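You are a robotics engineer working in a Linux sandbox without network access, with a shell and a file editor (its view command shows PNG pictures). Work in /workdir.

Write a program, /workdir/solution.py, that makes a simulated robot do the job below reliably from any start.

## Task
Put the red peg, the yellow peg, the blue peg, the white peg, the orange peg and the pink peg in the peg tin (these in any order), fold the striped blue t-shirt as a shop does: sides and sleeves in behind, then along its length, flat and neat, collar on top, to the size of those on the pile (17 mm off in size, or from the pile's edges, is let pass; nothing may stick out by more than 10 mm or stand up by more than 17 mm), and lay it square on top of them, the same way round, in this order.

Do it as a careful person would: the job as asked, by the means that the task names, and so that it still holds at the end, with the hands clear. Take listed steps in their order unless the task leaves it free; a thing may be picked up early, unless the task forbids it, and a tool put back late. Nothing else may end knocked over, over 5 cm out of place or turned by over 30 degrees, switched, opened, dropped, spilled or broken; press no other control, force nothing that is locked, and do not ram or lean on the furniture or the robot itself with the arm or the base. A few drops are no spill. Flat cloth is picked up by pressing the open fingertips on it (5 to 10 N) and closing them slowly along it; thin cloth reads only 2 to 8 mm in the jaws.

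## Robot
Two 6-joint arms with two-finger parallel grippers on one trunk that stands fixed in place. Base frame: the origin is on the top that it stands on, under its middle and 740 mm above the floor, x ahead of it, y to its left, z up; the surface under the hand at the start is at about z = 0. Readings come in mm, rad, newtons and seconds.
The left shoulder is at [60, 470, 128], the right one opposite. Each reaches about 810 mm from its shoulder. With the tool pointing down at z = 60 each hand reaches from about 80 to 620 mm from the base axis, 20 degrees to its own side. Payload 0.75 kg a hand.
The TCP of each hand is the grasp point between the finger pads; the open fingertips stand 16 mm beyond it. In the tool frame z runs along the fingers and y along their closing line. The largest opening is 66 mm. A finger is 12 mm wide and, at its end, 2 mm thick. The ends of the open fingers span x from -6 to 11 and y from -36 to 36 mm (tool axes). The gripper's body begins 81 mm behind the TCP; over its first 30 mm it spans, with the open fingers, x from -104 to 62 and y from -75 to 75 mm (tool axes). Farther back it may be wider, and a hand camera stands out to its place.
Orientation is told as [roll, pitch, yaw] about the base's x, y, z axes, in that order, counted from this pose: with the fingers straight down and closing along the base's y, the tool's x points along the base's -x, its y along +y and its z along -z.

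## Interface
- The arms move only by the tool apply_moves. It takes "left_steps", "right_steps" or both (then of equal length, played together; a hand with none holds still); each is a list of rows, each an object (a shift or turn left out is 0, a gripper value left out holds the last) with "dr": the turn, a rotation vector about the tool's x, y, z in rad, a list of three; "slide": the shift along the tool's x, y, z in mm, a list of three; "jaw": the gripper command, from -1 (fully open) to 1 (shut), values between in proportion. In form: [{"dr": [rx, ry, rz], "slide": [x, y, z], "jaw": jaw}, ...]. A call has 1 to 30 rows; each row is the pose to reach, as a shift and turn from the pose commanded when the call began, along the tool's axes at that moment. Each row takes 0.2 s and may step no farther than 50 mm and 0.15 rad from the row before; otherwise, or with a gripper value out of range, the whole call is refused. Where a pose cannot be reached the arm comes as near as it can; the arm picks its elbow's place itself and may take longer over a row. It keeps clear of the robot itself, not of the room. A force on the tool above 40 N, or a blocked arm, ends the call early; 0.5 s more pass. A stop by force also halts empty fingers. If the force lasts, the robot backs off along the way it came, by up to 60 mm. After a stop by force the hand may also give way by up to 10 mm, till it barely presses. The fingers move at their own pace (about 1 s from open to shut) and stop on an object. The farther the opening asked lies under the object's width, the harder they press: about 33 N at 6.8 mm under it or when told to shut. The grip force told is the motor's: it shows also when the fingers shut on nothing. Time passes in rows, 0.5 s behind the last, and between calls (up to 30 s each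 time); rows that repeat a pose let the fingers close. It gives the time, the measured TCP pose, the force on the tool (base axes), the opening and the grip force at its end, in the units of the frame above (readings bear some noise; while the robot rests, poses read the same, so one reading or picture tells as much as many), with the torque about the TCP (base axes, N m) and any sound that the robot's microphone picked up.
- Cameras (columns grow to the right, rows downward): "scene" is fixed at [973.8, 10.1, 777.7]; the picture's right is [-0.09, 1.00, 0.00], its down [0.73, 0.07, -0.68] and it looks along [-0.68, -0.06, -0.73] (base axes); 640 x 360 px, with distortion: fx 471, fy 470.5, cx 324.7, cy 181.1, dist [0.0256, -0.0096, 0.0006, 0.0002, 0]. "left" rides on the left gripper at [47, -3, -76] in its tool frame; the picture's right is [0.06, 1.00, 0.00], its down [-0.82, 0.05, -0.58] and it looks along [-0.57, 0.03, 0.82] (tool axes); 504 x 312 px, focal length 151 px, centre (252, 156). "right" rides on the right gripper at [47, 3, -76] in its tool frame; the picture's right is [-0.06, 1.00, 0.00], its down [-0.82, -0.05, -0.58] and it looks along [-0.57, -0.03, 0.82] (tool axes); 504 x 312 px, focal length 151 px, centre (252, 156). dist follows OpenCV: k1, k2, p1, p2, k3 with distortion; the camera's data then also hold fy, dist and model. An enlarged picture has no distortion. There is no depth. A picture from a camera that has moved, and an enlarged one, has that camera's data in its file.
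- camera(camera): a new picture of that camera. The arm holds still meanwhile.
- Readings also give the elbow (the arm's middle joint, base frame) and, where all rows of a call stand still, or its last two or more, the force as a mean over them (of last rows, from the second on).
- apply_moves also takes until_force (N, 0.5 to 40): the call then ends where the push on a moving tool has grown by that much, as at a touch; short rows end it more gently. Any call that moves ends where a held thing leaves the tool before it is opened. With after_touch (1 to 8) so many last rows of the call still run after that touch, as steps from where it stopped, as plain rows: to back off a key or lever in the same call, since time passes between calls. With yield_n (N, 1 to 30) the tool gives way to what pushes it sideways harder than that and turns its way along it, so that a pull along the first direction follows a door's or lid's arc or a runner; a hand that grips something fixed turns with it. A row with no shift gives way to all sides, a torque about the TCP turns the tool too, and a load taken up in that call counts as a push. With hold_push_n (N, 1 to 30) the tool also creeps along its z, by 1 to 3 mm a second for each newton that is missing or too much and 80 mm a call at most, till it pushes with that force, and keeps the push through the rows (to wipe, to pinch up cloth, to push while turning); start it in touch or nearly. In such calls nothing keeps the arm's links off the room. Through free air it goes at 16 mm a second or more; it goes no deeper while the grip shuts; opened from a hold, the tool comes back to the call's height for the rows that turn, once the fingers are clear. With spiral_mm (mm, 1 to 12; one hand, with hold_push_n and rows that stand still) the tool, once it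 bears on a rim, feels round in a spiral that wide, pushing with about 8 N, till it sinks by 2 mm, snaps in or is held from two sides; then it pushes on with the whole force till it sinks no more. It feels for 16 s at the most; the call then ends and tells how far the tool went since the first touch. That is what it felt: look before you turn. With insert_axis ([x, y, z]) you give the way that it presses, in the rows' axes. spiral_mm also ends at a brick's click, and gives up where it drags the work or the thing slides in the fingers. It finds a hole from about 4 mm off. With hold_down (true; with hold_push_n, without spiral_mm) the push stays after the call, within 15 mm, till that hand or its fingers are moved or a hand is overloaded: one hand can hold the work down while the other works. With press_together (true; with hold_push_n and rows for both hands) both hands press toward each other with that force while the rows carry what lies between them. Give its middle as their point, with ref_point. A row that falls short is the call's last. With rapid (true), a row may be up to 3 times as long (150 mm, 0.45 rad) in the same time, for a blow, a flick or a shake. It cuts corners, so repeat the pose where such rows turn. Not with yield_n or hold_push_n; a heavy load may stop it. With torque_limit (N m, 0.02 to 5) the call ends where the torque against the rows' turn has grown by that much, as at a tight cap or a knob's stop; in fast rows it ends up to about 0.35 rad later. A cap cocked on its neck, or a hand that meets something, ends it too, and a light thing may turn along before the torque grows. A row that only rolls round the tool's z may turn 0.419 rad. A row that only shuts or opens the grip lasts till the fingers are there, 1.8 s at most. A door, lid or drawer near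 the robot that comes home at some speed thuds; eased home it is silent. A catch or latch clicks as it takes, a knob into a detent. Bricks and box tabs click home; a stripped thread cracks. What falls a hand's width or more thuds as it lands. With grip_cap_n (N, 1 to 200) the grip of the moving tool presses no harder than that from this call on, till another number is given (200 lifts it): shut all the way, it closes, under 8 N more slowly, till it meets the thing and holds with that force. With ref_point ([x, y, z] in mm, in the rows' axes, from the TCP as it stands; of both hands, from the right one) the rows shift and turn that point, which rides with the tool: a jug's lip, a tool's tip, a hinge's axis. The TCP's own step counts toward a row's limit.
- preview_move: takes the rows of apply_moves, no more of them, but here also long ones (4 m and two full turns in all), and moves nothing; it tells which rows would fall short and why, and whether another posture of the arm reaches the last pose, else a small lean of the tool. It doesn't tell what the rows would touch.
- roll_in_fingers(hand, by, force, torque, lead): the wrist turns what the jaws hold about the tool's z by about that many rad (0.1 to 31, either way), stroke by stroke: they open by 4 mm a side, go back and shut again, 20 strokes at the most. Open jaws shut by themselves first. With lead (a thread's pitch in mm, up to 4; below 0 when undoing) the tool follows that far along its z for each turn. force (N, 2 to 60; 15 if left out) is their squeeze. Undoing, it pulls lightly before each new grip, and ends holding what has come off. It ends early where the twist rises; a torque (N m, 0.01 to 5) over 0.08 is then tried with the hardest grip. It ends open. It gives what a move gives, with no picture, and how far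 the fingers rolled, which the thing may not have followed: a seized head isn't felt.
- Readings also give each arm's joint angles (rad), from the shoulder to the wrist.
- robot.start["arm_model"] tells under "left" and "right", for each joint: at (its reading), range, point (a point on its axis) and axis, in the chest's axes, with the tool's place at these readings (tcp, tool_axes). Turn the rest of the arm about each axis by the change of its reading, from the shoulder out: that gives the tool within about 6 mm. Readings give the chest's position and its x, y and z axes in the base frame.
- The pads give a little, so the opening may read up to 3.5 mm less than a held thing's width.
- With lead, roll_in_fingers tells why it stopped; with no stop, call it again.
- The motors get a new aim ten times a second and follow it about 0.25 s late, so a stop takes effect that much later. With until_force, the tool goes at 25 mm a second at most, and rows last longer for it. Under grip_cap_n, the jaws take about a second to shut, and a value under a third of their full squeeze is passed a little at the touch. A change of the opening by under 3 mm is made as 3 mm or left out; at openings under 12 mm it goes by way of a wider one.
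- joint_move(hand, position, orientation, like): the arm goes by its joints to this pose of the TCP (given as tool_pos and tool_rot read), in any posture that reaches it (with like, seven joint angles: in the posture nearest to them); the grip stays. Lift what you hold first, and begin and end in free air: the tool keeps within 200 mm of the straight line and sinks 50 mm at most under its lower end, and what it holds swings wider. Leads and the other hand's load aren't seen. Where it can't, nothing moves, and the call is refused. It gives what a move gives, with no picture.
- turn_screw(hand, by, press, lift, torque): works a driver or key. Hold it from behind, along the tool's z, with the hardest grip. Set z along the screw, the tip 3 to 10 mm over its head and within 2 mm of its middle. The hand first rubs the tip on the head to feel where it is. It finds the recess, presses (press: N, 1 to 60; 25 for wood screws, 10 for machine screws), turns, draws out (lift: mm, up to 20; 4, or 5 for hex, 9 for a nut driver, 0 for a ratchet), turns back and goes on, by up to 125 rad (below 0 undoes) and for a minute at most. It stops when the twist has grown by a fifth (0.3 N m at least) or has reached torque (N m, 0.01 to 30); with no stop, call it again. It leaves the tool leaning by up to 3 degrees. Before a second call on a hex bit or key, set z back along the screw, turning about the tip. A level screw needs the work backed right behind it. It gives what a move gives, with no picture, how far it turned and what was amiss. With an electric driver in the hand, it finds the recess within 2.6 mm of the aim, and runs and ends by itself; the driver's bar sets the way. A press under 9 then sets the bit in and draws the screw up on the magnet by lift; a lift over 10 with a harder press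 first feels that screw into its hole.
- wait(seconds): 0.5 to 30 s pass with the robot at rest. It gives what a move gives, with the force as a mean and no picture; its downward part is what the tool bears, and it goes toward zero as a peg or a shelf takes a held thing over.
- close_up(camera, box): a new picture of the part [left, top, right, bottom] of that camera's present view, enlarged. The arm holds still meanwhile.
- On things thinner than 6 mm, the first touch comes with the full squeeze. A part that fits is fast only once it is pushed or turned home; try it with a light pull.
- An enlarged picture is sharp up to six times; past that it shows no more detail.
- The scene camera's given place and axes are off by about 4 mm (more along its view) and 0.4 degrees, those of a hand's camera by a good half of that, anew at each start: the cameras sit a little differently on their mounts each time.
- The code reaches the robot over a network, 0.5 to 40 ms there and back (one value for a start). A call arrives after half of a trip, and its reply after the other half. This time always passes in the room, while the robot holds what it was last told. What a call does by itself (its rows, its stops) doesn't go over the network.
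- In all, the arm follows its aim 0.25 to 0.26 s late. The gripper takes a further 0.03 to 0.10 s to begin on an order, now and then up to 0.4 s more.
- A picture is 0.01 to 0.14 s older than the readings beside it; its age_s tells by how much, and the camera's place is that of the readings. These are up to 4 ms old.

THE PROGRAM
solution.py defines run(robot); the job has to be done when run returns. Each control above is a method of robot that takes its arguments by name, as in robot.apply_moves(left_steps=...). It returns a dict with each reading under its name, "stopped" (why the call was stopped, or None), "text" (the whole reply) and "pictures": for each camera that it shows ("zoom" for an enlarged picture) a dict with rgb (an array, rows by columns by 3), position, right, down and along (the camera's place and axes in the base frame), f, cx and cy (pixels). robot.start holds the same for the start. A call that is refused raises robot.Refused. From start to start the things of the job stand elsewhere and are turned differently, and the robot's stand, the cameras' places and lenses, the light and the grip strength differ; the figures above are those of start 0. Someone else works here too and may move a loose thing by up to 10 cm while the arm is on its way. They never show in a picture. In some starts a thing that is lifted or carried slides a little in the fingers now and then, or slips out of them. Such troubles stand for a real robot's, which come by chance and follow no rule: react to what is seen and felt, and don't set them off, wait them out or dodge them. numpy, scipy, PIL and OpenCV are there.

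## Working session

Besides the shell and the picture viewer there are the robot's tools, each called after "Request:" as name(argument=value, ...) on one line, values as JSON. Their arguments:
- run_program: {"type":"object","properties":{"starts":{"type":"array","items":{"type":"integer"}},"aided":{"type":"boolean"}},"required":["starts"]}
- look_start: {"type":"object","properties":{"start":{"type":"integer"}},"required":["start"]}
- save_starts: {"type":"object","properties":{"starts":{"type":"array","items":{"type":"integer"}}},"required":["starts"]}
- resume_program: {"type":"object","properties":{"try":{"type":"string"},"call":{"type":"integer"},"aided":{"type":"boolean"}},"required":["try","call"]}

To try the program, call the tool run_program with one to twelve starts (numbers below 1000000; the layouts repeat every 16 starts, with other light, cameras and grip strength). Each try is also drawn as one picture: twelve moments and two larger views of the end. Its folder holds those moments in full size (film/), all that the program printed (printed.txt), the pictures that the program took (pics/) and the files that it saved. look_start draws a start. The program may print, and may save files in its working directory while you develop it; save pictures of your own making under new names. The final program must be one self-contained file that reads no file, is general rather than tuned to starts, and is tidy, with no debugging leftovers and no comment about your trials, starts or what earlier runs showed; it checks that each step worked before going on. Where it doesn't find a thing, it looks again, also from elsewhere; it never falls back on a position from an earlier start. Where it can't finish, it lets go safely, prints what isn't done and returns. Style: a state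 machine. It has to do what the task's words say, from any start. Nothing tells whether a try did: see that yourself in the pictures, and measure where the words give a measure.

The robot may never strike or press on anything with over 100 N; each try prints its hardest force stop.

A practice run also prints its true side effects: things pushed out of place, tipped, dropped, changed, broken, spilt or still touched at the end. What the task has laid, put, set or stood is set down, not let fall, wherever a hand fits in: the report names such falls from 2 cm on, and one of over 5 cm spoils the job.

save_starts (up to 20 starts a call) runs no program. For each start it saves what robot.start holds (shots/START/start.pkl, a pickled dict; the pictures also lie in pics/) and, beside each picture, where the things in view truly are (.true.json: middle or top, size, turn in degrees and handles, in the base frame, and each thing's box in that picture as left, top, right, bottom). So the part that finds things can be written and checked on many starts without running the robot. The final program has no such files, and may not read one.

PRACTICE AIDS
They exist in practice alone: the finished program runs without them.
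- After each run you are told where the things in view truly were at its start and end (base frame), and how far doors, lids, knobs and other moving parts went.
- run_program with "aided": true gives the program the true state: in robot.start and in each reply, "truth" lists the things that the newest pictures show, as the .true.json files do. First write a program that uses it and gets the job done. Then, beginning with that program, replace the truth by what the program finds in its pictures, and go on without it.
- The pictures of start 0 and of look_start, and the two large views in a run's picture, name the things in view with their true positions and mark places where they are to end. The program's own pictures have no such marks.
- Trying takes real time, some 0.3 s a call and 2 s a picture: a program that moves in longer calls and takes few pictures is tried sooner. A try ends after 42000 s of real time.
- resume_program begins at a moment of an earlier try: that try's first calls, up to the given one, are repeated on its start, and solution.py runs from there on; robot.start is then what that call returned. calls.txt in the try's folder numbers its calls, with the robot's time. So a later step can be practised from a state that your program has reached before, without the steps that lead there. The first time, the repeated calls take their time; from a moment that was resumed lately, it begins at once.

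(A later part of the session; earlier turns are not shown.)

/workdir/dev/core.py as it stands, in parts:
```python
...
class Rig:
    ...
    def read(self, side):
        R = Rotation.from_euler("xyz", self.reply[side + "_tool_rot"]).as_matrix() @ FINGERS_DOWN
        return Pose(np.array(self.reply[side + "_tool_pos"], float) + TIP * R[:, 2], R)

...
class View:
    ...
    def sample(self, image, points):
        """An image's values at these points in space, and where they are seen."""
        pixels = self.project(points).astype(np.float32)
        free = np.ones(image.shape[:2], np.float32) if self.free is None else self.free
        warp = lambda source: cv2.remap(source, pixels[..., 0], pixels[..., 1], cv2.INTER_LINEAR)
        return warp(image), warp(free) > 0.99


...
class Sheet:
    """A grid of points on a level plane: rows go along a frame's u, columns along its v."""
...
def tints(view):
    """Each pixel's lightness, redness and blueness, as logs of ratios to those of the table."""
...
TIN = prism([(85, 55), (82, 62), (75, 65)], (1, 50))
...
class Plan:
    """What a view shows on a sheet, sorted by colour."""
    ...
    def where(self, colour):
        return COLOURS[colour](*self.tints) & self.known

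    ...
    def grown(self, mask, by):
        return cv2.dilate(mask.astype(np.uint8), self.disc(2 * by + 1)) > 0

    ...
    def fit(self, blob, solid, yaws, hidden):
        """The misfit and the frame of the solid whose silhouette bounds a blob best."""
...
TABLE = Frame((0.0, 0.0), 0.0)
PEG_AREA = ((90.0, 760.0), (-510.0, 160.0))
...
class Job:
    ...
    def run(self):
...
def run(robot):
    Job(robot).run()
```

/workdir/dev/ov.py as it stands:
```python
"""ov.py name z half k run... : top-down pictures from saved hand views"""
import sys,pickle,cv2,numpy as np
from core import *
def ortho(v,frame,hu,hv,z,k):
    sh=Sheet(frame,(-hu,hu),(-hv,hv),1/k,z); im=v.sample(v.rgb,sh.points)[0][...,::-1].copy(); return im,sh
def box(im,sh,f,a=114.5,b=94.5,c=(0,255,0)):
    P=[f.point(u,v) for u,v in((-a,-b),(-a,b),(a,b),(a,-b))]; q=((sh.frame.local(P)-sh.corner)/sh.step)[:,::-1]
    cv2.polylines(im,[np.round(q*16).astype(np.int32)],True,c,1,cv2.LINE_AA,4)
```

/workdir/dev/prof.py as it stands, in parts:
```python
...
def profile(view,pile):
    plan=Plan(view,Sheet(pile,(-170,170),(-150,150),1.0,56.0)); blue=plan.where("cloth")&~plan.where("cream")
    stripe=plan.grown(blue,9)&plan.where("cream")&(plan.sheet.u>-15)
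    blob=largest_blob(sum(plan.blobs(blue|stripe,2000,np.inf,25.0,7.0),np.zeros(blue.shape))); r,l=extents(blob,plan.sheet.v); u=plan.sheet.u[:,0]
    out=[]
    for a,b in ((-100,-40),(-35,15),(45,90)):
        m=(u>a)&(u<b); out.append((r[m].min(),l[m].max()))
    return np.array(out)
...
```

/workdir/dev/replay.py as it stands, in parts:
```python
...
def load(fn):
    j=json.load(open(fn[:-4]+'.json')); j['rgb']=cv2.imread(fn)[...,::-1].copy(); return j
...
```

```bash
cd /workdir/dev; cat replay.py prof.py tops.py skew.py; ls ../runs | tail -30; ls ../runs/032_start1008 ../runs/032_start1008/*/ | head -80
```

```text
"""replay.py run... : views of an unaided run, calibrated again from its saved pictures"""
import sys,glob,json,pickle,os,cv2,numpy as np
from core import *
import core
S0=pickle.load(open('/workdir/shots/0/start.pkl','rb'))
class R0: start=S0
MOUNT={}
for s in SHOULDERS:
    r=Rig(R0).read(s); v=View(S0['pictures'][s]); MOUNT[s]=(r.R.T@(v.position-r.p),r.R.T@v.axes)
def load(fn):
    j=json.load(open(fn[:-4]+'.json')); j['rgb']=cv2.imread(fn)[...,::-1].copy(); return j
def views(run):
    fn=run+'/replay.pkl'
    if os.path.exists(fn): return pickle.load(open(fn,'rb'))
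    pics=sorted(glob.glob(run+'/pics/*.png'))[3:]; rig=Rig(R0); out=[]
    shirt=locate_open_shirt(View(load(pics[0]))); pat=shirt_pattern(shirt); S=[]; items=[]
    for p in pics:
        s=p.split('_')[-1][:-4]; v=View(load(p),past_fingers(66) if s in MOUNT else None); read=None
        if s in MOUNT: R=v.axes@MOUNT[s][1].T; read=Pose(v.position-R@MOUNT[s][0],R)
        items.append((os.path.basename(p)[:-4],s,read,v))
    for n,s,read,v in items[1:]:
        if s not in MOUNT: break
        fit=register(v,*pat)
        if fit is not None and fit[2]<.3: S.append(Sighting(s,read,v,fit[0],fit[1]))
    shirt,m=calibrate(rig,S,shirt)
    out=[(n,s,rig.arms[s].camera(read,v) if read else v) for n,s,read,v in items]
    pickle.dump((shirt,out),open(fn,'wb')); return shirt,out
def story(run):
    """the two strip views, the last bare pile, the packet just laid and at the end"""
    shirt,V=views(run); i=max(k for k in range(len(V)-1) if V[k][1]=='left' and V[k+1][1]=='right' and int(V[k+1][0][:3])==int(V[k][0][:3])+1)
    strip=measure_strip([V[i][2],V[i+1][2]],Frame((545,V[i][2].position[1]*.5+V[i+1][2].position[1]*.5),-1)); pile=None; loaded=[]
    for n,s,v in V[i+2:]:
        if s!='left': continue
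        t=v.position+v.axes@np.array([0,-.55,1.])*(40-v.position[2])/(v.axes@np.array([0,-.55,1.]))[2]
        lp=find_loaded_pile(Plan(v,around(t,300,2.,54.)),0.) if pile else None
        if lp is not None and (loaded or np.linalg.norm(lp.origin-pile.origin)<40) and Plan(v,Sheet(lp,(-70,-30),(-50,50),2.,54.)).where('cloth').mean()>.6: loaded.append((v,lp))
        elif not loaded: pile=find_pile(Plan(v,around(t,300,2.,33.)),pile.yaw if pile else 0.) or pile
    return (V[i][2],V[i+1][2]),strip,pile,loaded
if __name__=='__main__':
    from ov import *
    from multiprocessing import Pool
    runs=[r for pat in sys.argv[1:] for r in sorted(glob.glob('/workdir/runs/'+pat))]; ims=[]; ims2=[]; ims3=[]
    for r,(sv,strip,pile,loaded) in zip(runs,Pool(4).map(story,runs)):
        name=r.split('start')[1]; print(name,'strip',strip.length,strip.width,'over',measure_packet(loaded[0][0],pile) if loaded else None)
        for (v,f),L in (((loaded[0][0],pile),ims),(loaded[-1],ims2)):
            im,sh=ortho(v,f,150,130,55,1.08); box(im,sh,f); box(im,sh,f,131.5,111.5,(0,0,255)); box(im,sh,f,97.5,77.5,(0,0,255)); cv2.putText(im,name,(3,14),0,.5,(0,0,0)); L.append(im)
        sh=Sheet(strip.frame,(-480,30),(-135,135),1.,9.); im=np.ascontiguousarray(overhead(sv,sh,lambda a:a)[0][...,::-1]); cv2.putText(im,name,(3,14),0,.5,(0,0,0))
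        for c in (45,225): cv2.line(im,(c,0),(c,600),(0,255,0))
        ims3.append(im)
    for L,fn in ((ims,'m.png'),(ims2,'m1.png'),(ims3,'m0.png')):
        c=min(6,len(L))
        while len(L)%c: L.append(L[0]*0)
        cv2.imwrite(fn,np.vstack([np.hstack(L[i:i+c]) for i in range(0,len(L),c)]))
"""prof.py name run... : the packet's edges at the shoulders, the middle and the fold end"""
import sys,glob,pickle,os,numpy as np
from core import *
def profile(view,pile):
    plan=Plan(view,Sheet(pile,(-170,170),(-150,150),1.0,56.0)); blue=plan.where("cloth")&~plan.where("cream")
    stripe=plan.grown(blue,9)&plan.where("cream")&(plan.sheet.u>-15)
    blob=largest_blob(sum(plan.blobs(blue|stripe,2000,np.inf,25.0,7.0),np.zeros(blue.shape))); r,l=extents(blob,plan.sheet.v); u=plan.sheet.u[:,0]
    out=[]
    for a,b in ((-100,-40),(-35,15),(45,90)):
        m=(u>a)&(u<b); out.append((r[m].min(),l[m].max()))
    return np.array(out)
if __name__=='__main__':
    from replay import story
    rows=[]
    for pat in sys.argv[2:]:
        for r in sorted(glob.glob('/workdir/runs/'+pat)):
            if os.path.exists(f'{r}/{sys.argv[1]}.top'): v,f=pickle.load(open(f'{r}/{sys.argv[1]}.top','rb'))
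            else: _,_,f,L=story(r); v=L[0][0]
            p=profile(v,f); rows.append(np.r_[p.ravel(),p[:,1]-p[:,0]]); print(r.split('/')[-1].ljust(14),rows[-1].astype(int))
    print('mean',np.mean(rows,0).round(1),'\nsd  ',np.std(rows,0).round(1))
"""tops.py name[,name] k run... : packets from above, with the pile's box and the 17 mm band"""
import sys,pickle,glob,cv2,numpy as np,os
from ov import *
names=sys.argv[1].split(','); k=float(sys.argv[2]); ims=[]
for pat in sys.argv[3:]:
    for r in sorted(glob.glob('/workdir/runs/'+pat)):
        for n in names:
            if not os.path.exists(f'{r}/{n}.top'): continue
            v,f=pickle.load(open(f'{r}/{n}.top','rb')); im,sh=ortho(v,f,150,130,55,k); box(im,sh,f); box(im,sh,f,131.5,111.5,(0,0,255)); box(im,sh,f,97.5,77.5,(0,0,255))
            cv2.putText(im,r.split('start')[1]+' '+n,(3,14),0,.5,(0,0,0)); ims.append(im)
c=min(len(ims),max(1,int(1700/ims[0].shape[1])))
while len(ims)%c: ims.append(np.zeros_like(ims[0]))
cv2.imwrite('/workdir/dev/m.png',np.vstack([np.hstack(ims[i:i+c]) for i in range(0,len(ims),c)]))
"""skew.py name run... : the hands' errors at the middle pinch and at the lay, beside the packet's turn"""
import sys,glob,re,pickle,numpy as np
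from core import *
from prof import profile
def stripes(v,f):
    plan=Plan(v,Sheet(f,(0,85),(-60,60),1.,60.)); g=cv2.GaussianBlur(plan.tints[2],(0,0),2.); du,dv=np.gradient(g)
    return np.angle(np.sum((du+1j*dv)[5:-5,5:-5]**2),True)/2
rows=[]
for pat in sys.argv[2:]:
  for r in sorted(glob.glob('/workdir/runs/'+pat)):
    L=open(r+'/log.txt').read(); E=lambda tag,s:[np.array(m.split(),float) for m in re.findall(tag+r' t=\S+ rt=\S+ '+s+r' p=\[(.*?)\] e=\[(?:.*?)\]',L)]
    X=lambda tag,s:[np.array(m.split(),float) for m in re.findall(tag+r' t=\S+ rt=\S+ '+s+r' p=\[.*?\] e=\[(.*?)\]',L)]
    v,f=pickle.load(open(f'{r}/{sys.argv[1]}.top','rb')); p=profile(v,f)
    k=[i for i,q in enumerate(E('foll','l')) if q[2]<80 and q[1]>200][0]
    d=lambda tag,i:X(tag,'r')[i]-X(tag,'l')[i]
    rows.append(np.r_[d('shut',-1),d('foll',k-1),d('foll',k),stripes(v,f),p[0].mean(),p[2].mean()]); print(r.split('start')[1].rjust(5),' '.join(f'{x:5.1f}' for x in rows[-1]))
print(' mean',' '.join(f'{x:5.1f}' for x in np.mean(rows,0))); print('   sd',' '.join(f'{x:5.1f}' for x in np.std(rows,0)))
030_start1019
030_start1021
030_start1022
030_start1023
030_start12
030_start3
031_start1008
031_start1009
031_start1010
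031_start1012
031_start1016
031_start1018
031_start1019
031_start1021
031_start1022
031_start1023
031_start12
031_start3
032_start1008
032_start1009
032_start1010
032_start1012
032_start1016
032_start1018
032_start1019
032_start1021
032_start1022
032_start1023
032_start12
032_start3
../runs/032_start1008:
calls.txt
fetch_pile.pkl
film
film.png
fold_onto_pile.pkl
fold_sides.pkl
log.txt
p0.top
pics
printed.txt
solution.py
v001.view
v002.view
v003.view
v004.view
v005.view
v006.view
v007.view
v008.view
v009.view
v010.view
v011.view
v012.view
v013.view
v014.view
v015.view
v016.view
v017.view
v018.view
v019.view
v020.view
v021.view
v022.view
v023.view
v024.view
v025.view
v026.view
v027.view
v028.view
v029.view
v030.view
v031.view
v032.view
v033.view
v034.view
v035.view
v036.view
v037.view

../runs/032_start1008/film/:
00_0s.png
01_15s.png
02_33s.png
03_45s.png
04_64s.png
05_79s.png
06_105s.png
07_126s.png
08_149s.png
09_179s.png
10_212s.png
11_239s.png

../runs/032_start1008/pics/:
000_left.json
000_left.png
000_right.json
000_right.png
000_scene.json
000_scene.png
003_scene.json
003_scene.png
005_left.json
005_left.png
008_left.json
008_left.png
010_left.json
010_left.png
012_left.json
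```

```bash
cd /workdir/dev; python3 tops.py p0 0.93 032_start{3,1018,1016,1010,1012,1019,1008,1022,1009,1023,12,1021}; python3 prof.py p0 032_start{1008,1022,1009,1023,12,1021}; tail -32 ../runs/032_start1008/log.txt | cut -c1-260; cat harness.py
```

```text
032_start1008  [-75 115 -81 109 -90  93 190 190 183]
032_start1022  [-89  91 -86  90 -83  91 180 176 174]
032_start1009  [-84  98 -90  97 -95  90 182 187 185]
032_start1023  [-75 100 -84  98 -92  90 175 182 182]
032_start12    [-84 101 -83 100 -90  93 185 183 183]
032_start1021  [-83 103 -85  98 -91  90 186 183 181]
mean [-81.7 101.3 -84.8  98.7 -90.2  91.2 183.  183.5 181.3] 
sd   [5.1 7.2 2.8 5.6 3.6 1.3 4.8 4.3 3.5]
    shut t=167.9 rt=640 l p=[549.3 116.5   6.6] e=[ 0.3 -1.5  3.6] er=[ 0.3 -0.7 -0.6] F=[ 1.9 -0.7 10.6] w=3.1
    shut t=167.9 rt=640 r p=[168.4 118.7   4.3] e=[ 0.4 -0.3  1.3] er=[-0.  -0.5  0.2] F=[-0.1  8.5 13. ] w=4.7
    foll t=169.4 rt=708 l p=[551.2 120.1  40.4] e=[-2.9 -1.8 -2.6] er=[ 0.5  0.3 -0.5] F=[ 0.6 -1.8 -5.8] w=3.1
    foll t=169.4 rt=708 r p=[167.9 124.4  43.9] e=[4.8 1.2 0.9] er=[ 0.  -0.2  0.1] F=[ 0.8  8.5 -3.5] w=3.9
    foll t=170.6 rt=751 l p=[553.9 128.  106.9] e=[-0.3 -0.7 -3.1] er=[ 0.4  0.3 -0.3] F=[-1.7 -0.7 -5.4] w=3.1
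    foll t=170.6 rt=751 r p=[168.8 128.8 107.7] e=[ 5.6 -1.  -2.3] er=[-0.  -0.3 -0.1] F=[ 1.1 18.7  1.3] w=3.9
    laid t=182.1 rt=1142 l p=[524.  -35.2  13.9] e=[-2.7 -1.5  1.9] er=[ 0.2 -0.3 -0.4] F=[-12.8  17.    2.7] w=2.7
    laid t=182.1 rt=1142 r p=[138.8 -26.7  10.1] e=[ 3.  -0.8 -1.9] er=[-0.1 -0.1 -0.1] F=[ 2.6 12.3 -1.6] w=3.9
check_strip 185.6 rt=1251
   view 31 left None
   view 32 right None
    measure_strip (550,40,-1) 421.5 173.5
fetch_pile 189.4 rt=1263
   view 33 left None
    find_pile (395,591,-6)
    plan_strokes [(-90, 356, 5), (180, 97, 0)]
    push_pile (377,236,-0)
   view 34 left None
    find_pile (390,244,4)
    plan_strokes [(180, 111, -3)]
    push_pile (280,240,1)
   view 35 left None
    find_pile (277,244,2)
    plan_strokes []
fold_onto_pile 213.6 rt=1358
  R s0 top 22.0 own [[-10, -37, 2], [-10, 12, 1], [-349, -81, 1], [-351, 63, 5]] neck [-438, -7, 2] cor [[-16, -95], [-10, 83], [-439, 74], [-434, -85]]
  R l3 top 268.0 own [[8, -10, 61], [-18, 31, 46], [-5, -14, 105], [-49, 71, 138]] neck [-54, 9, 49] cor [[28, 58], [-75, 87], [-77, -68], [47, -36]]
  R hang top 284.0 own [[-126, -13, 74], [-148, 42, 60], [-129, -9, 119], [-168, 66, 151]] neck [-168, 3, 70] cor [[-91, -38], [-103, 67], [-198, 87], [-204, -65]]
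   view 36 left None
   view 37 left [167.1   0.  341.5 138.5]
  T p0 top 78.0 open 0.26 own [[182, 248, 52], [167, 299, 47], [220, 245, 57], [242, 313, 58]] neck [164.0, 258.0, 48.0] c [273.0, 251.0, 57.0] cor [[374, 324], [177, 348], [161, 175], [358, 158]] 
  R p0 top 78.0 own [[-94, 7, 52], [-108, 59, 47], [-56, 3, 57], [-32, 70, 58]] neck [-112, 18, 48] cor [[100, 77], [-96, 107], [-117, -65], [79, -88]]
import os,pickle,time,re,sys
sys.path.insert(0,'/workdir/dev')
from core import *
PAST_FINGERS=past_fingers(66)
np.set_printoptions(precision=1,suppress=True,linewidth=200)
T0=time.time()
def number(): return int(re.search(r'start(\d+)',os.getcwd()).group(1))
def log(*a):
    with open('log.txt','a') as f: print(*a,file=f)
def state(rig,tag,sides=('left','right')):
    for s in sides:
        p=rig.pose(s);g=rig.goal(s)
        log(f"{tag} t={rig.reply['clock']} rt={time.time()-T0:.0f} {s[0]} p={p.p} e={p.p-g.p} er={np.degrees(turn_between(g.R,p.R))} F={np.array(rig.reply[s+'_contact_force'])} w={rig.width(s)}")
def snap(rig,c=(340,100,60),half=380,tag=''):
    v=View(rig.cam); uv=v.project(np.array(c,float)); d=(np.array(c)-v.position)@v.axes[:,2]
    w=min(half*v.focal[0]/d,320);h=w*9/16
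    u=np.clip(uv[0],w,640-w); vv=np.clip(uv[1],h,360-h)
    r=rig.robot.close_up(camera='scene',box=[int(u-w),int(vv-h),int(u+w),int(vv+h)])
    truth(r,tag)
def truth(r,tag=''):
    for t in r.get('truth') or []:
        if 'striped' in t['name']: log('  T',tag,'top',t['top_z'],'open',t['lies_open'],'own',np.array(t['own_corners']).astype(int).tolist(),'neck',t['neck'],'c',t['centre'],'cor',np.array(t['corners'])[:,:2].astype(int).tolist(),{k:v for k,v in t.items() if k not in('name','box','centre','top_z','lies_open','own_corners','neck','corners')} or '')
def setup(robot):
    rig=Rig(robot); rig.cam=robot.start['pictures']['scene']; fn=f'/workdir/dev/cache/{number()%16}.pkl'
    if os.path.exists(fn):
        (o,y),vals=pickle.load(open(fn,'rb')); shirt=Frame(o,y)
        for a,v in zip(rig.arms.values(),vals): a.offsets,a.shift,a.mount=v
    else:
        park(rig); v=rig.picture('scene'); f,sc=find_open_shirt(v); f=frame_seen_from(f,v,register(v,*shirt_pattern(f))[0]); S=[]
        for s in rig.arms:
            S+=sight_shirt(rig,s,f); rig.jump(s,PARKED[s])
        shirt,m=calibrate(rig,S,f); log('cal',len(S),np.array(m),shirt.origin,shirt.yaw)
        pickle.dump(((shirt.origin,shirt.yaw),[(a.offsets,a.shift,a.mount) for a in rig.arms.values()]),open(fn,'wb'))
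    for a in rig.arms.values(): log('  ',np.degrees(a.offsets),a.shift,a.mount[:3])
    for s in rig.arms: rig.arms[s].goal=rig.pose(s)
    return rig,shirt
def keep(rig,name,extra=None):
    pickle.dump((rig.arms,rig.cam,extra),open(name+'.pkl','wb')); log('keep',name,'t',rig.reply['clock'])
def restore(robot,fn):
    rig=Rig(robot); rig.arms,rig.cam,extra=pickle.load(open(fn,'rb')); return rig,extra
def travel(rig,s,p): rig.travel(s,p)
def release(rig,sides,opening=66,dz=80):
    rig.play({s:[Step(rig.goal(s),opening)] for s in sides})
    rig.go({s:[raised(rig.goal(s),dz)] for s in sides},pace=20)
def park(rig):
    for s in rig.arms: travel(rig,s,PARKED[s])
def views(rig,poses,name=None):
    rig.go({s:[p,p] for s,p in poses.items()},pace=45)
    out=[]
    for s in poses:
        told=rig.picture(s); out.append(rig.arms[s].camera(rig.read(s),told))
    if name: pickle.dump(out,open(name+'.views','wb'))
    return out
import traceback
def guarded(f):
    def run(robot):
        try: f(robot)
        except Exception as e:
            log(traceback.format_exc()); print('EXC',repr(e)[:200])
    return run
def alltruth(rig,tag=''):
    r=rig.robot.camera(camera='scene')
    for t in r['truth']:
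        if 'folded' in t['name']: log('  P',tag,t['name'],t['centre'],t['yaw'])
    truth(r,tag)
def things(rig,*cams):
    out={}
    for c in cams:
        for t in rig.robot.camera(camera=c)['truth']: out[t['name']]=t
    return out
def shot(rig,side,pose,name):
    travel(rig,side,pose); r=rig.robot.camera(camera=side); v=rig.arms[side].camera(rig.read(side),View(r['pictures'][side]))
    pickle.dump((v,r.get('truth')),open(name+'.shot','wb')); return v,{t['name']:t for t in r.get('truth') or []}

DRY=os.getcwd().startswith('/tmp/tmp')
def zoomed(rig,side,frame,hu,hv,z):
    v=rig.look(side); q=v.project(np.array([frame.point(a,b,z) for a in(-hu,hu) for b in(-hv,hv)]))
    box=np.r_[np.maximum(q.min(0),0),np.minimum(q.max(0),(504,312))]
    return v if DRY else rig.look(side,box)
def record(rig):
    """logs every picture as a pickled view, with the truth"""
    n=[0]; pic=rig.picture
    def picture(cam,box=None):
        v=pic(cam,box); w=rig.arms[cam].camera(rig.read(cam),v) if cam in rig.arms else v
        n[0]+=1; pickle.dump((w,cam,box,rig.pose(cam) if cam in rig.arms else None),open(f'v{n[0]:03d}.view','wb')); log('   view',n[0],cam,box); return v
    rig.picture=picture
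def F(f): return f and f'({f.origin[0]:.0f},{f.origin[1]:.0f},{f.yaw:.0f})'
```

View /workdir/dev/m.png

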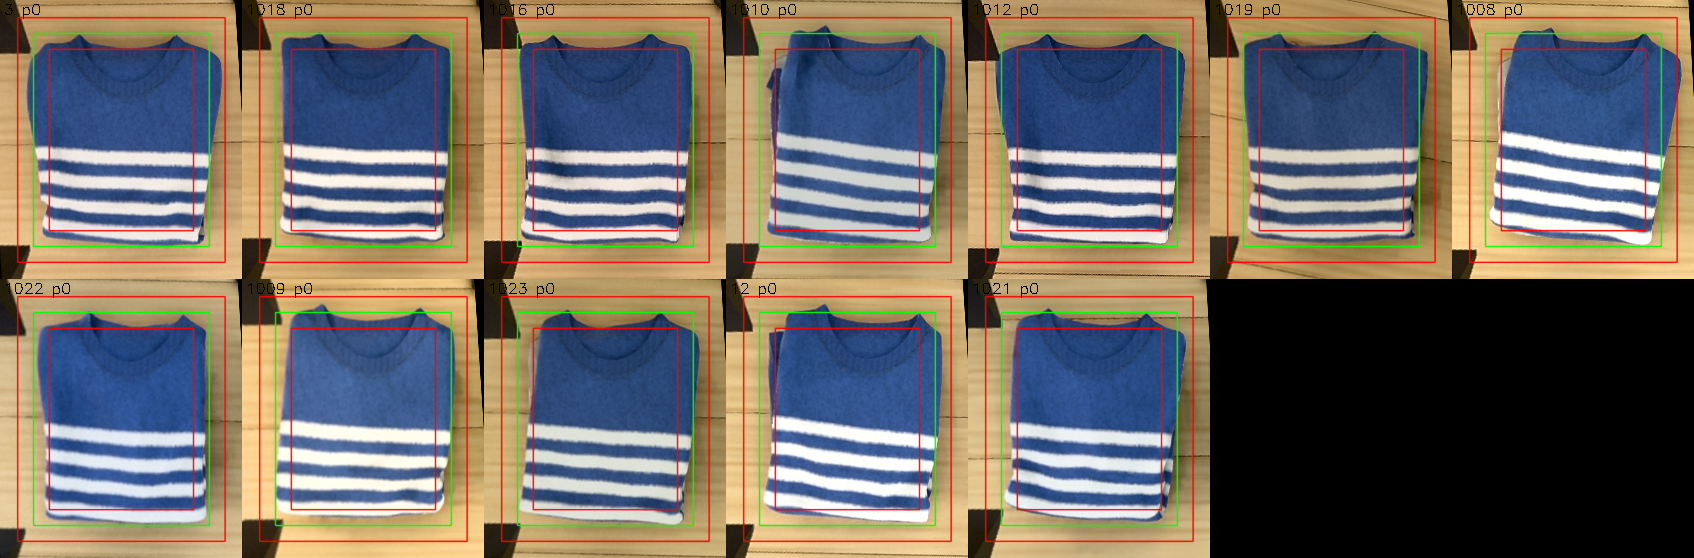

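```bash
cd /workdir/dev; cat > skew.py <<'E'
"""skew.py run... : the neck's and the hem's sideways place, stage by stage"""
import sys,glob,re,pickle,numpy as np,ast,os
from core import *
from prof import profile
def stripes(v,f):
    plan=Plan(v,Sheet(f,(0,85),(-60,60),1.,60.)); g=cv2.GaussianBlur(plan.tints[2],(0,0),2.); du,dv=np.gradient(g)
    return np.angle(np.sum((du+1j*dv)[5:-5,5:-5]**2),True)/2
rows=[]
for pat in sys.argv[2:]:
  for r in sorted(glob.glob('/workdir/runs/'+pat)):
    L=open(r+'/log.txt').read(); S={}
    for tag,own,neck in re.findall(r'R (\S+) top \S+ own (\[\[.*?\]\]) neck (\[.*?\])',L):
        own=np.array(ast.literal_eval(own)); S[tag]=(ast.literal_eval(neck)[1],own[:2,1].mean(),own[0,2]-own[1,2],own[0,0]-own[1,0])
    X=lambda tag,s:[np.array(m.split(),float) for m in re.findall(tag+r' t=\S+ rt=\S+ '+s+r' p=\[.*?\] e=\[(.*?)\]',L)]
    v,f=pickle.load(open(f'{r}/{sys.argv[1]}.top','rb')); p=profile(v,f)
    row=[S[t][0] for t in S]+[S[t][1]-S['s0'][1] for t in S][1:]+list(X('shut','r')[-1]-X('shut','l')[-1])+[stripes(v,f),p[0].mean(),p[2].mean()]
    if not rows: print('      neck',list(S),'hem',list(S)[1:],'pinch r-l xyz, stripes, shoulders, fold')
    rows.append(row); print(r.split('start')[1].rjust(5),' '.join(f'{x:5.1f}' for x in row))
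print(' mean',' '.join(f'{x:5.1f}' for x in np.mean(rows,0))); print('   sd',' '.join(f'{x:5.1f}' for x in np.std(rows,0)))
E
python3 skew.py p0 032_start{1008,1022,1009,1023,12,1021}; python3 skew.py p0 032_start{3,1018,1016,1010,1012,1019}; grep -h "shut" ../runs/032_start{1008,1022,12}/log.txt | cut -c1-200; cat dry.py | head -60
```

```text
      neck ['s0', 'l3', 'hang', 'p0'] hem ['l3', 'hang', 'p0'] pinch r-l xyz, stripes, shoulders, fold
 1008  -7.0   9.0   3.0  18.0  23.0  27.0  45.5   0.1   1.2  -2.3  -8.2  20.0   1.5
 1022   2.0  10.0  15.0  15.0   4.5  10.5   7.0  -1.8   4.8  -1.8  -4.0   1.0   4.0
 1009  -4.0   0.0  -5.0   8.0  11.5   2.0  19.0  -2.1  -0.8  -9.7  -2.4   7.0  -2.5
 1023  -8.0 -12.0  -4.0   3.0  -2.0   6.5  23.5  -3.3   0.5 -11.6  -4.6  12.5  -1.0
   12  -9.0   9.0  19.0  15.0   2.0  13.0   4.5  -1.9   3.4  -6.8  -8.2   8.5   1.5
 1021  -7.0  -4.0  -1.0   1.0  19.5  20.0  29.0  -2.5   3.7 -10.1  -5.2  10.0  -0.5
 mean  -5.5   2.0   4.5  10.0   9.8  13.2  21.4  -1.9   2.1  -7.0  -5.4   9.8   0.5
   sd   3.7   8.1   9.3   6.4   9.1   8.3  13.8   1.0   2.0   3.8   2.1   5.7   2.1
      neck ['s0', 'l3', 'hang', 'p0'] hem ['l3', 'hang', 'p0'] pinch r-l xyz, stripes, shoulders, fold
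    3  -9.0   0.0   1.0   1.0  -1.0   3.0   3.5   0.3   4.6  -3.5  -2.6   4.0   2.5
 1018  -6.0 -20.0 -15.0  -1.0   0.5   4.0   2.5  -1.1   3.6  -5.3  -2.4   3.0  -1.0
 1016  -5.0 -11.0  -5.0  -6.0  -2.5   4.5   9.0  -0.7   1.8  -7.8  -0.9   0.5  -2.0
 1010  -5.0   6.0  19.0  20.0   5.0  15.0  12.0   0.2   5.6  -4.0  -8.0  10.0   2.5
 1012  -2.0   5.0  15.0   4.0   7.5  21.0  12.0  -0.2   2.6  -2.5  -2.7   1.0   3.0
 1019  -9.0 -10.0  -9.0  -6.0  -4.0   6.5  13.0  -1.6   3.6  -9.2   0.2   4.5   0.0
 mean  -6.0  -5.0   1.0   2.0   0.9   9.0   8.7  -0.5   3.6  -5.4  -2.7   3.8   0.8
   sd   2.4   9.4  12.3   8.8   4.1   6.7   4.2   0.7   1.2   2.4   2.6   3.1   1.9
    shut t=167.9 rt=640 l p=[549.3 116.5   6.6] e=[ 0.3 -1.5  3.6] er=[ 0.3 -0.7 -0.6] F=[ 1.9 -0.7 10.6] w=3.1
    shut t=167.9 rt=640 r p=[168.4 118.7   4.3] e=[ 0.4 -0.3  1.3] er=[-0.  -0.5  0.2] F=[-0.1  8.5 13. ] w=4.7
    shut t=167.9 rt=620 l p=[543.4 113.9   7.5] e=[ 0.2 -3.6  4.5] er=[ 0.2 -1.  -0.8] F=[ 0.6 -0.4  9.9] w=4.5
    shut t=167.9 rt=620 r p=[160.6 116.    5.7] e=[-1.6  1.2  2.7] er=[ 0.5 -0.5  0.5] F=[ 1.1 13.2 13. ] w=4.2
    shut t=173.2 rt=678 l p=[544.5  21.6   8.8] e=[ 0.1 -3.2  5.8] er=[ 0.2 -1.1 -0.9] F=[-3.6  2.9 11. ] w=7.8
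    shut t=173.2 rt=678 r p=[161.6  21.9   2. ] e=[-1.8  0.2 -1. ] er=[-0.2 -0.   0. ] F=[ 1.4  5.6 13.4] w=3.5
"""dry.py start [start...] : runs solution.py against a kinematic stand-in to catch crashes and reach trouble"""
import sys,os,pickle,runpy,tempfile,json,numpy as np,copy
from scipy.spatial.transform import Rotation as Ro
sys.path.insert(0,'/workdir/dev'); import core
FD=np.diag([-1.,1,-1]); SH={'left':np.array([60,470,128.]),'right':np.array([60,-470,128.])}
class Fake:
    class Refused(Exception): pass
    def __init__(s,n):
        s.start=pickle.load(open(f'/workdir/shots/{n%16}/start.pkl','rb')); s.t=0; s.calls=0; s.pics=0
        s.P={h:(np.array(s.start[h+'_tool_pos'],float),Ro.from_euler('xyz',s.start[h+'_tool_rot']).as_matrix()@FD) for h in SH}; s.w={h:66. for h in SH}
        import glob
        tj=json.load(open(glob.glob(f'/workdir/shots/{n%16}/pics/*scene.true.json')[0])); s.truth=tj if isinstance(tj,list) else next(v for v in tj.values() if isinstance(v,list))
        s.start['truth']=s.truth
    def rep(s):
        s.calls+=1; r={'stopped':None,'text':'','clock':round(s.t,1),'pictures':{},'truth':s.truth}
        for h,(p,R) in s.P.items():
            A=core.Arm(h); q=core.Pose(p+16*R[:,2],R); p,R=A.bent(q,A.sag(q)); p=p-16*R[:,2]
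            r[h+'_tool_pos']=p.tolist(); r[h+'_tool_rot']=Ro.from_matrix(R@FD).as_euler('xyz').tolist(); r[h+'_contact_force']=[0,0,0]; r[h+'_gripper_width']=max(s.w[h],4.5); r[h+'_gripper_force']=0
        return r
    def chk(s,h,p,R):
        w=p-200*R[:,2]; d=np.linalg.norm(w-SH[h])
        if d>600: print('  REACH',s.calls,h,p.round(),round(d))
        b,r=core.Arm(h).wrist(core.Pose(p+16*R[:,2],R))
        if b>2.17 or r>3.0: print('  WRIST',s.calls,h,p.round(),round(b,2),round(r,2))
        low=min((p+R@[x,y,-81])[2] for x in(-104,62) for y in(-75,75))
        if low<0: print('  BODY LOW',s.calls,h,p.round(),round(low))
    def apply_moves(s,left_steps=None,right_steps=None,**k):
        n=0
        for h,st in(('left',left_steps),('right',right_steps)):
            if not st: continue
            assert 1<=len(st)<=30; n=len(st); p0,R0=s.P[h]; lp,lR=p0,R0
            for r in st:
                p=p0+R0@np.array(r.get('slide',[0,0,0])); R=R0@Ro.from_rotvec(r.get('dr',[0,0,0])).as_matrix()
                assert np.linalg.norm(p-lp)<=50 and Ro.from_matrix(R@lR.T).magnitude()<=.15
                s.chk(h,p,R); lp,lR=p,R
                if 'jaw' in r: s.w[h]=33*(1-r['jaw'])
            s.P[h]=(lp,lR)
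        s.t+=.2*n+.5; return s.rep()
    def joint_move(s,hand,position,orientation,like=None):
        s.P[hand]=(np.array(position),Ro.from_euler('xyz',orientation).as_matrix()@FD); s.chk(hand,*s.P[hand]); s.t+=2; return s.rep()
    def wait(s,seconds): s.t+=seconds; return s.rep()
    def camera(s,camera): r=s.rep(); s.pics+=1; r['pictures']={camera:s.start['pictures'][camera]}; return r
    def close_up(s,camera,box): r=s.rep(); s.pics+=1; r['pictures']={'zoom':s.start['pictures'][camera]}; return r
for n in map(int,sys.argv[1:]):
    d=tempfile.mkdtemp(suffix=f'_start{n}'); os.chdir(d); f=Fake(n)
    runpy.run_path('/workdir/solution.py')['run'](f); print(n,'ok',f.calls,'calls',round(f.t),'s',f.pics,'pics',d)
```

```bash
cd /workdir/runs; for r in 028_* 029_* 030_*; do echo $r $(grep -h "^  T " $r/log.txt 2>/dev/null | awk '{print $2,$4}'); done; cat 030_start3/solution.py | head -50; cat ../dev/sides.py | head -30; grep -o '"name": "[a-z -]*folded[a-z -]*"[^}]*' ../shots/0/pics/*scene.true.json | head -5 | cut -c1-300
```

```text
028_start1018 now 379.0 zoom 379.0
029_start1008 p3 79.0 end 79.0
029_start1009 p3 71.0 end 71.0
029_start1010 p3 73.0 end 72.0
029_start1012 p3 71.0 end 71.0
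029_start1016 p3 69.0 end 69.0
029_start1017 p3 71.0 end 71.0
029_start1018 p3 71.0 end 72.0
029_start1019 p3 72.0 end 72.0
029_start1022 p3 71.0 end 71.0
029_start1023 p3 70.0 end 70.0
029_start12 p3 71.0 end 71.0
029_start3 p3 71.0 end 71.0
030_start1008 p3 72.0 end 72.0
030_start1009 end 36.0
030_start1010 end 28.0
030_start1012 end 34.0
030_start1016 p3 76.0 end 75.0
030_start1018 p3 71.0 end 71.0
030_start1019 end 25.0
030_start1021 end 36.0
030_start1022 end 29.0
030_start1023 p3 70.0 end 70.0
030_start12 end 28.0
030_start3 p3 74.0 end 74.0
import sys; sys.path.insert(0,'/workdir/dev')
from spy import *
STARTS=[1008,1018,1010,1012,1016,1019,1022,1009,3,12,1023,1021]
@guarded
def run(robot):
    k=STARTS.index(number()); var=['none','none','low','slip','none','low','slip','slip','none','low','none','slip'][k]; log('variant',var)
    real=core.check_hold; n=[0]
    def check_hold(rig):
        n[0]+=1; log('    hold',n[0],rig.width('left'),rig.width('right'))
        if var=='low' and n[0]==2: raise Trouble('forced')
        if var=='slip' and n[0]==3: rig.play({'right':[Step(rig.goal('right'),12.0)]}); raise Trouble('forced')
        real(rig)
    core.check_hold=check_hold
    reg=core.register
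    def register(*a):
        r=reg(*a)
        if r and n[0]: log('    misfit',round(r[2],3))
        return r
    core.register=register
    def strip(job):
        rel(job.rig,job.strip.frame,'s0',job.strip.frame.point(-220,0,20),260)
    def see(job):
        if not os.path.exists('p3.top'): job.park('right'); inspect(job,'p3'); rel(job.rig,job.pile,'p3')
    hooks={'fetch_pile':strip,'check_packet':see}
    job=cloth_job(robot,hooks) if DRY else spied(robot,hooks)
    job.run(); alltruth(job.rig,'end')
"""sides.py name run... : packets from the side, drawn on the pile's middle plane with height lines at 42, 63, 80"""
import sys,pickle,glob,cv2,numpy as np,os
from core import *
ims=[]
for pat in sys.argv[2:]:
  for r in sorted(glob.glob('/workdir/runs/'+pat)):
    fn=f'{r}/{sys.argv[1]}.side'
    if not os.path.exists(fn): continue
    v,f=pickle.load(open(fn,'rb')); k=2.6
    z,u=np.meshgrid(np.arange(110,-20,-1/k),np.arange(-160,160,1/k),indexing='ij'); P=f.origin+u[...,None]*f.u+z[...,None]*UP-40*f.v
    im=v.sample(v.rgb,P)[0][...,::-1].copy()
    for h in (42,63,80): cv2.line(im,(0,int((110-h)*k)),(2000,int((110-h)*k)),(0,255,0),1)
    cv2.putText(im,r.split('start')[1],(3,14),0,.5,(0,0,255)); ims.append(im)
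while len(ims)%2: ims.append(ims[0]*0)
cv2.imwrite('m1.png',np.vstack([np.hstack(ims[i:i+2]) for i in range(0,len(ims),2)]))
```

```bash
cd /workdir/dev; python3 - <<'E'
import pickle,cv2,numpy as np
from core import *
r='/workdir/runs/030_start1016/'
L=open(r+'log.txt').read().splitlines()
print('\n'.join(l[:140] for l in L if not l.startswith('    down'))[:5000])
ims=[]
for n in (16,19):
    v=pickle.load(open(r+f'v{n:03d}.view','rb'))[0]; ims.append(cv2.resize(v.rgb[...,::-1],None,fx=1.6,fy=1.6))
cv2.imwrite('m.png',np.hstack(ims))
E
```

```text
variant none
find_shirt 0.0 rt=0
   view 1 scene None
    locate_open_shirt (566,208,-0)
   view 2 left None
   view 3 left None
   view 4 left None
   view 5 left None
   view 6 left None
   view 7 left None
   view 8 right None
   view 9 right None
   view 10 right None
   view 11 right None
   view 12 right None
   view 13 right None
    calibrate (567,199,-0) [0.8 0.4 0.6 0.3 0.3 1.4 0.7 1.3 1.4 0.8 2.  2.1]
find_pegs 34.1 rt=106
   view 14 scene None
   view 15 scene [  0.3 119.9 406.1 360. ]
    find_tin (225,-167,154)
    find_peg (573,-222,85)
    find_peg (510,-224,74)
    find_peg (476,-88,62)
    find_peg (568,-108,9)
    find_peg (381,-73,-81)
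    find_peg (363,-178,101)
check_tin 35.0 rt=110
   view 16 right None
    find_tin None
PRINT check_tin: the tin was not found
check_tin 38.4 rt=120
   view 17 scene None
   view 18 scene [  0.3 119.9 406.1 360. ]
    find_tin (225,-167,-25)
   view 19 right None
    find_tin None
PRINT check_tin: the tin was not found
check_tin 43.6 rt=139
   view 20 scene None
   view 21 scene [  0.3 119.9 406.1 360. ]
    find_tin (225,-167,-26)
   view 22 right None
    find_tin (226,-180,152)
pick_peg 47.9 rt=155
   view 23 right None
    find_peg (365,-193,-81)
stow_peg 56.3 rt=177
   view 24 right None
    find_tin (223,-183,155)
    held_offset 0.0
pick_peg 66.0 rt=208
   view 25 right None
    find_peg (383,-84,101)
stow_peg 74.4 rt=231
   view 26 right None
    find_tin (223,-183,155)
    held_offset 2.0
pick_peg 84.1 rt=260
   view 27 right None
    find_peg (513,-236,73)
stow_peg 92.6 rt=282
   view 28 right None
    find_tin (223,-183,155)
    held_offset 2.0
pick_peg 102.7 rt=314
   view 29 right None
    find_peg (478,-100,62)
stow_peg 111.5 rt=340
   view 30 right None
    find_tin (223,-183,155)
    held_offset 4.0
pick_peg 121.4 rt=372
   view 31 right None
    find_peg (578,-234,83)
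stow_peg 130.2 rt=397
   view 32 right None
    find_tin (223,-183,155)
    held_offset 2.0
pick_peg 142.7 rt=439
   view 33 right None
    find_peg (573,-118,192)
stow_peg 152.1 rt=465
   view 34 right None
    find_tin (223,-183,155)
    held_offset -2.0
check_tin 164.4 rt=506
   view 35 right None
    find_tin (225,-182,-25)
fold_sides 166.5 rt=513
   view 36 left None
    locate_open_shirt (567,200,-0)
    shut t=181.9 rt=687 l p=[544.9 112.8   7.3] e=[-0.3 -2.3  4.3] er=[ 0.2 -0.8 -1. ] F=[-0.7  1.7 11.4] w=4.3
    shut t=181.9 rt=687 r p=[163.9 117.8   0.3] e=[-0.3 -0.9 -2.7] er=[-0.2 -0.6  0.5] F=[ 0.  12.8 11.9] w=3.2
    hold 1 4.3 3.2
    foll t=183.3 rt=739 l p=[547.4 118.5  39.1] e=[-2.9 -0.5 -3.9] er=[ 0.4  0.1 -0.3] F=[-1.8 -0.2 -6.9] w=4.0
    foll t=183.3 rt=739 r p=[166.6 120.4  36.8] e=[ 7.3 -2.4 -6.2] er=[-0.9 -0.1 -0.4] F=[ 1.7  0.7 -4.9] w=2.9
    hold 2 4.0 2.9
    foll t=184.5 rt=768 l p=[547.5 123.3 106.5] e=[-2.9 -2.5 -3.5] er=[ 0.4 -0.  -0.1] F=[-1.9  0.9 -5.8] w=4.0
    foll t=184.5 rt=768 r p=[167.  128.  105.9] e=[ 7.6 -1.5 -4.1] er=[-0.3  0.  -0.4] F=[ 0.6  4.9 -3.7] w=2.9
    hold 3 4.0 2.9
    laid t=196.4 rt=1042 l p=[525.  -32.9  13.6] e=[-1.7 -0.2  1.6] er=[-0.1 -0.1 -0.2] F=[-11.6  18.1   2.5] w=4.0
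    laid t=196.4 rt=1042 r p=[140.4 -23.9  10.1] e=[ 4.6 -0.6 -1.9] er=[-0.4 -0.  -0.2] F=[ 2.5 12.4 -1.5] w=2.9
check_strip 200.0 rt=1110
   view 37 left None
   view 38 right None
    measure_strip (551,39,-1) 421.0 172.0
fetch_pile 203.8 rt=1121
  R s0 top 22.0 own [[-9, -26, 2], [-6, 17, 2], [-340, -77, 1], [-355, 66, 7]] neck [-433, 0, 2] cor [[-10, -82], [-7, 83], [-433, 79], [-43
   view 39 left None
    find_pile (373,608,22)
   view 40 left None
    find_pile (374,606,20)
    plan_strokes [(-90, 381, -23), (180, 151, 3)]
    push_pile (431,232,-3)
   view 41 left None
    find_pile (427,239,-1)
    plan_strokes [(180, 147, 2)]
    push_pile (280,239,1)
   view 42 left None
    find_pile (273,240,-1)
    plan_strokes []
fold_onto_pile 230.6 rt=1216
    shut t=239.0 rt=1314 l p=[333.  102.8   5.3] e=[-1.3  0.  -0.7] er=[-0.1  0.3  0.3] F=[-0.8  3.4 12.4] w=6.8
    shut t=239.0 rt=1314 r p=[332.1 -16.5   2.1] e=[ 0.4 -1.3 -3.9] er=[-0.1  0.2  0. ] F=[ 0.4 -0.2 10.1] w=7.2
    hold 4 6.8 7.2
    foll t=241.0 rt=1363 l p=[325.7 102.9  85.1] e=[-0.7 -3.   0.1] er=[ 0.1 -0.1 -0.2] F=[ 6.7 -7.7 -1.3] w=6.5
    foll t=241.0 rt=1363 r p=[323.2 -17.2  84.4] e=[-0.5  0.9 -0.6] er=[-0.2 -0.1  0.4] F=[ 6.   8.  -3.7] w=6.8
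    hold 5 6.5 6.8
    foll t=242.1 rt=1389 l p=[312.  104.2 170.2] e=[-0.4 -2.   0.2] er=[-0.4  0.3  0.1] F=[ 0.6  0.6 -6.4] w=6.5
    foll t=242.1 rt=1389 r p=[310.7 -18.5 171.4] e=[ 1.  -0.8  1.4] er=[ 0.3  0.2 -0.4] F=[ 0.7 -1.  -5.2] w=6.8
    hold 6 6.5 6.8
    foll t=243.3 rt=1410 l p=[302.5 104.  254.1] e=[-1.9 -2.4 -0.9] er=[-0.2 -0.  -0.2] F=[-0.3 -1.2 -6.7] w=6.5
    foll t=243.3 rt=1410 r p=[301.3 -16.4 255. ] e=[-0.3  1.2  0. ] er=[ 0.2  0.3 -0. ] F=[-0.6  0.6 -7. ] w=6.8
    hold 7 6.5 6.8
    foll t=245.9 rt=1464 l p=[123.8 300.9 271.9] e=[-1.4 -2.9 -0.1] er=[-0.4 -0.  -0.5] F=[ 3.3 -4.1  4.2] w=6.1
    foll t=245.
```

View /workdir/dev/m.png

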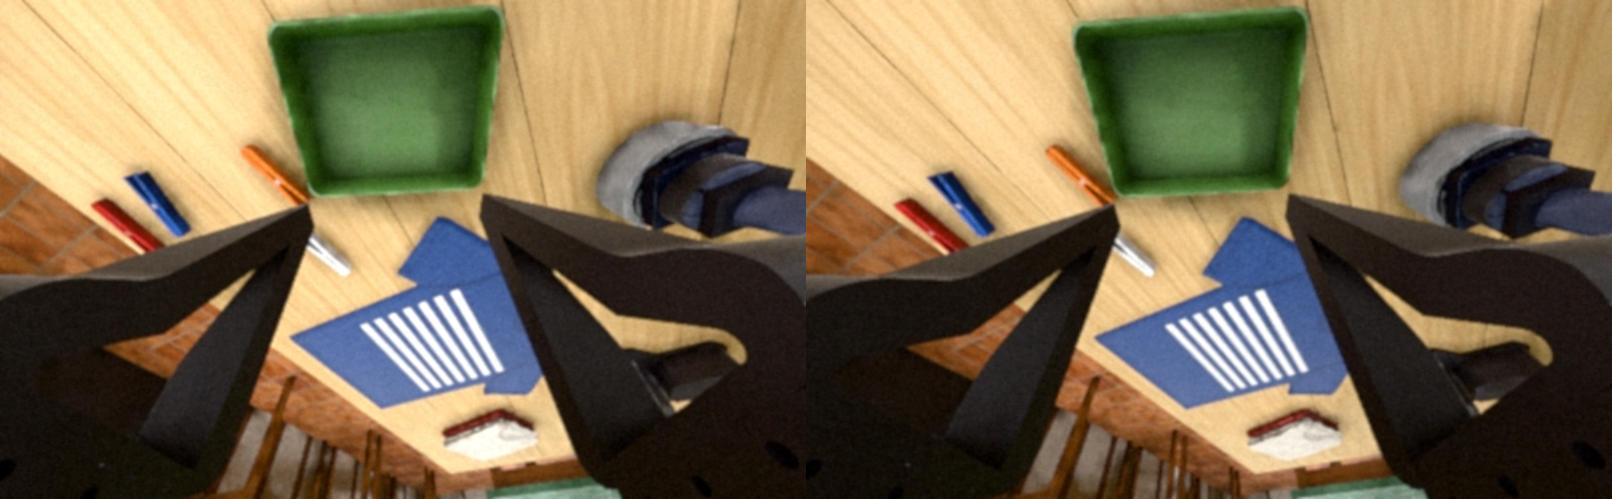

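```bash
cd /workdir/dev; grep -n -B3 -A3 "PRINT" ../runs/032_start1016/log.txt | cut -c1-120 | head -60; python3 - <<'E'
import pickle,cv2,numpy as np
from core import *
r='/workdir/runs/030_start1016/'
ims=[]
for n in (16,19,22):
    v=pickle.load(open(r+f'v{n:03d}.view','rb'))[0]
    plan=Plan(v,Sheet(TABLE,*PEG_AREA,2.0,30.0)); green=plan.where('green')
    hidden = plan.grown(~plan.known, 6.0) | (plan.where("dark") & ~plan.grown(green, 1.0))
    blobs = plan.blobs(green, 1500, 70000, 9.0, 9.0); largest = max(blobs, key=np.sum)
    whole = sum(blob for blob in blobs if (plan.grown(blob, 40.0) & largest).any()) > 0
    m,t=plan.fit(whole,TIN,(0,45,90,135),hidden); print(n,m,t and (t.origin,t.yaw),[b.sum()*4 for b in blobs])
    im=v.sample(v.rgb,plan.sheet.points)[0][...,::-1].copy(); o=im.copy(); o[hidden]=(0,0,255); o[whole]=(0,255,0); o[green&~whole]=(255,255,0)
    ims.append(cv2.resize(np.vstack([im[:160,80:260],o[:160,80:260]]),None,fx=2.5,fy=2.5,interpolation=0))
cv2.imwrite('m.png',np.hstack(ims))
E
```

```text
100-    find_peg None
101-   view 36 right None
102-    find_peg None
103:PRINT find_pegs: seen neither in the tin nor on the table: blue
104-check_tin 167.5 rt=539
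105-   view 37 right None
106-    find_tin (224,-182,-25)
--
119-    find_peg None
120-   view 44 right None
121-    find_peg None
122:PRINT find_pegs: seen neither in the tin nor on the table: blue
123-fold_sides 180.4 rt=582
124-   view 45 left None
125-    locate_open_shirt (567,200,-0)
16 inf None [np.int64(24568)]
19 inf None [np.int64(24636)]
22 2.412620247008544 (array([ 226.07480603, -180.3385104 ,    0.        ]), 152.00305797806863) [np.int64(24432)]
```

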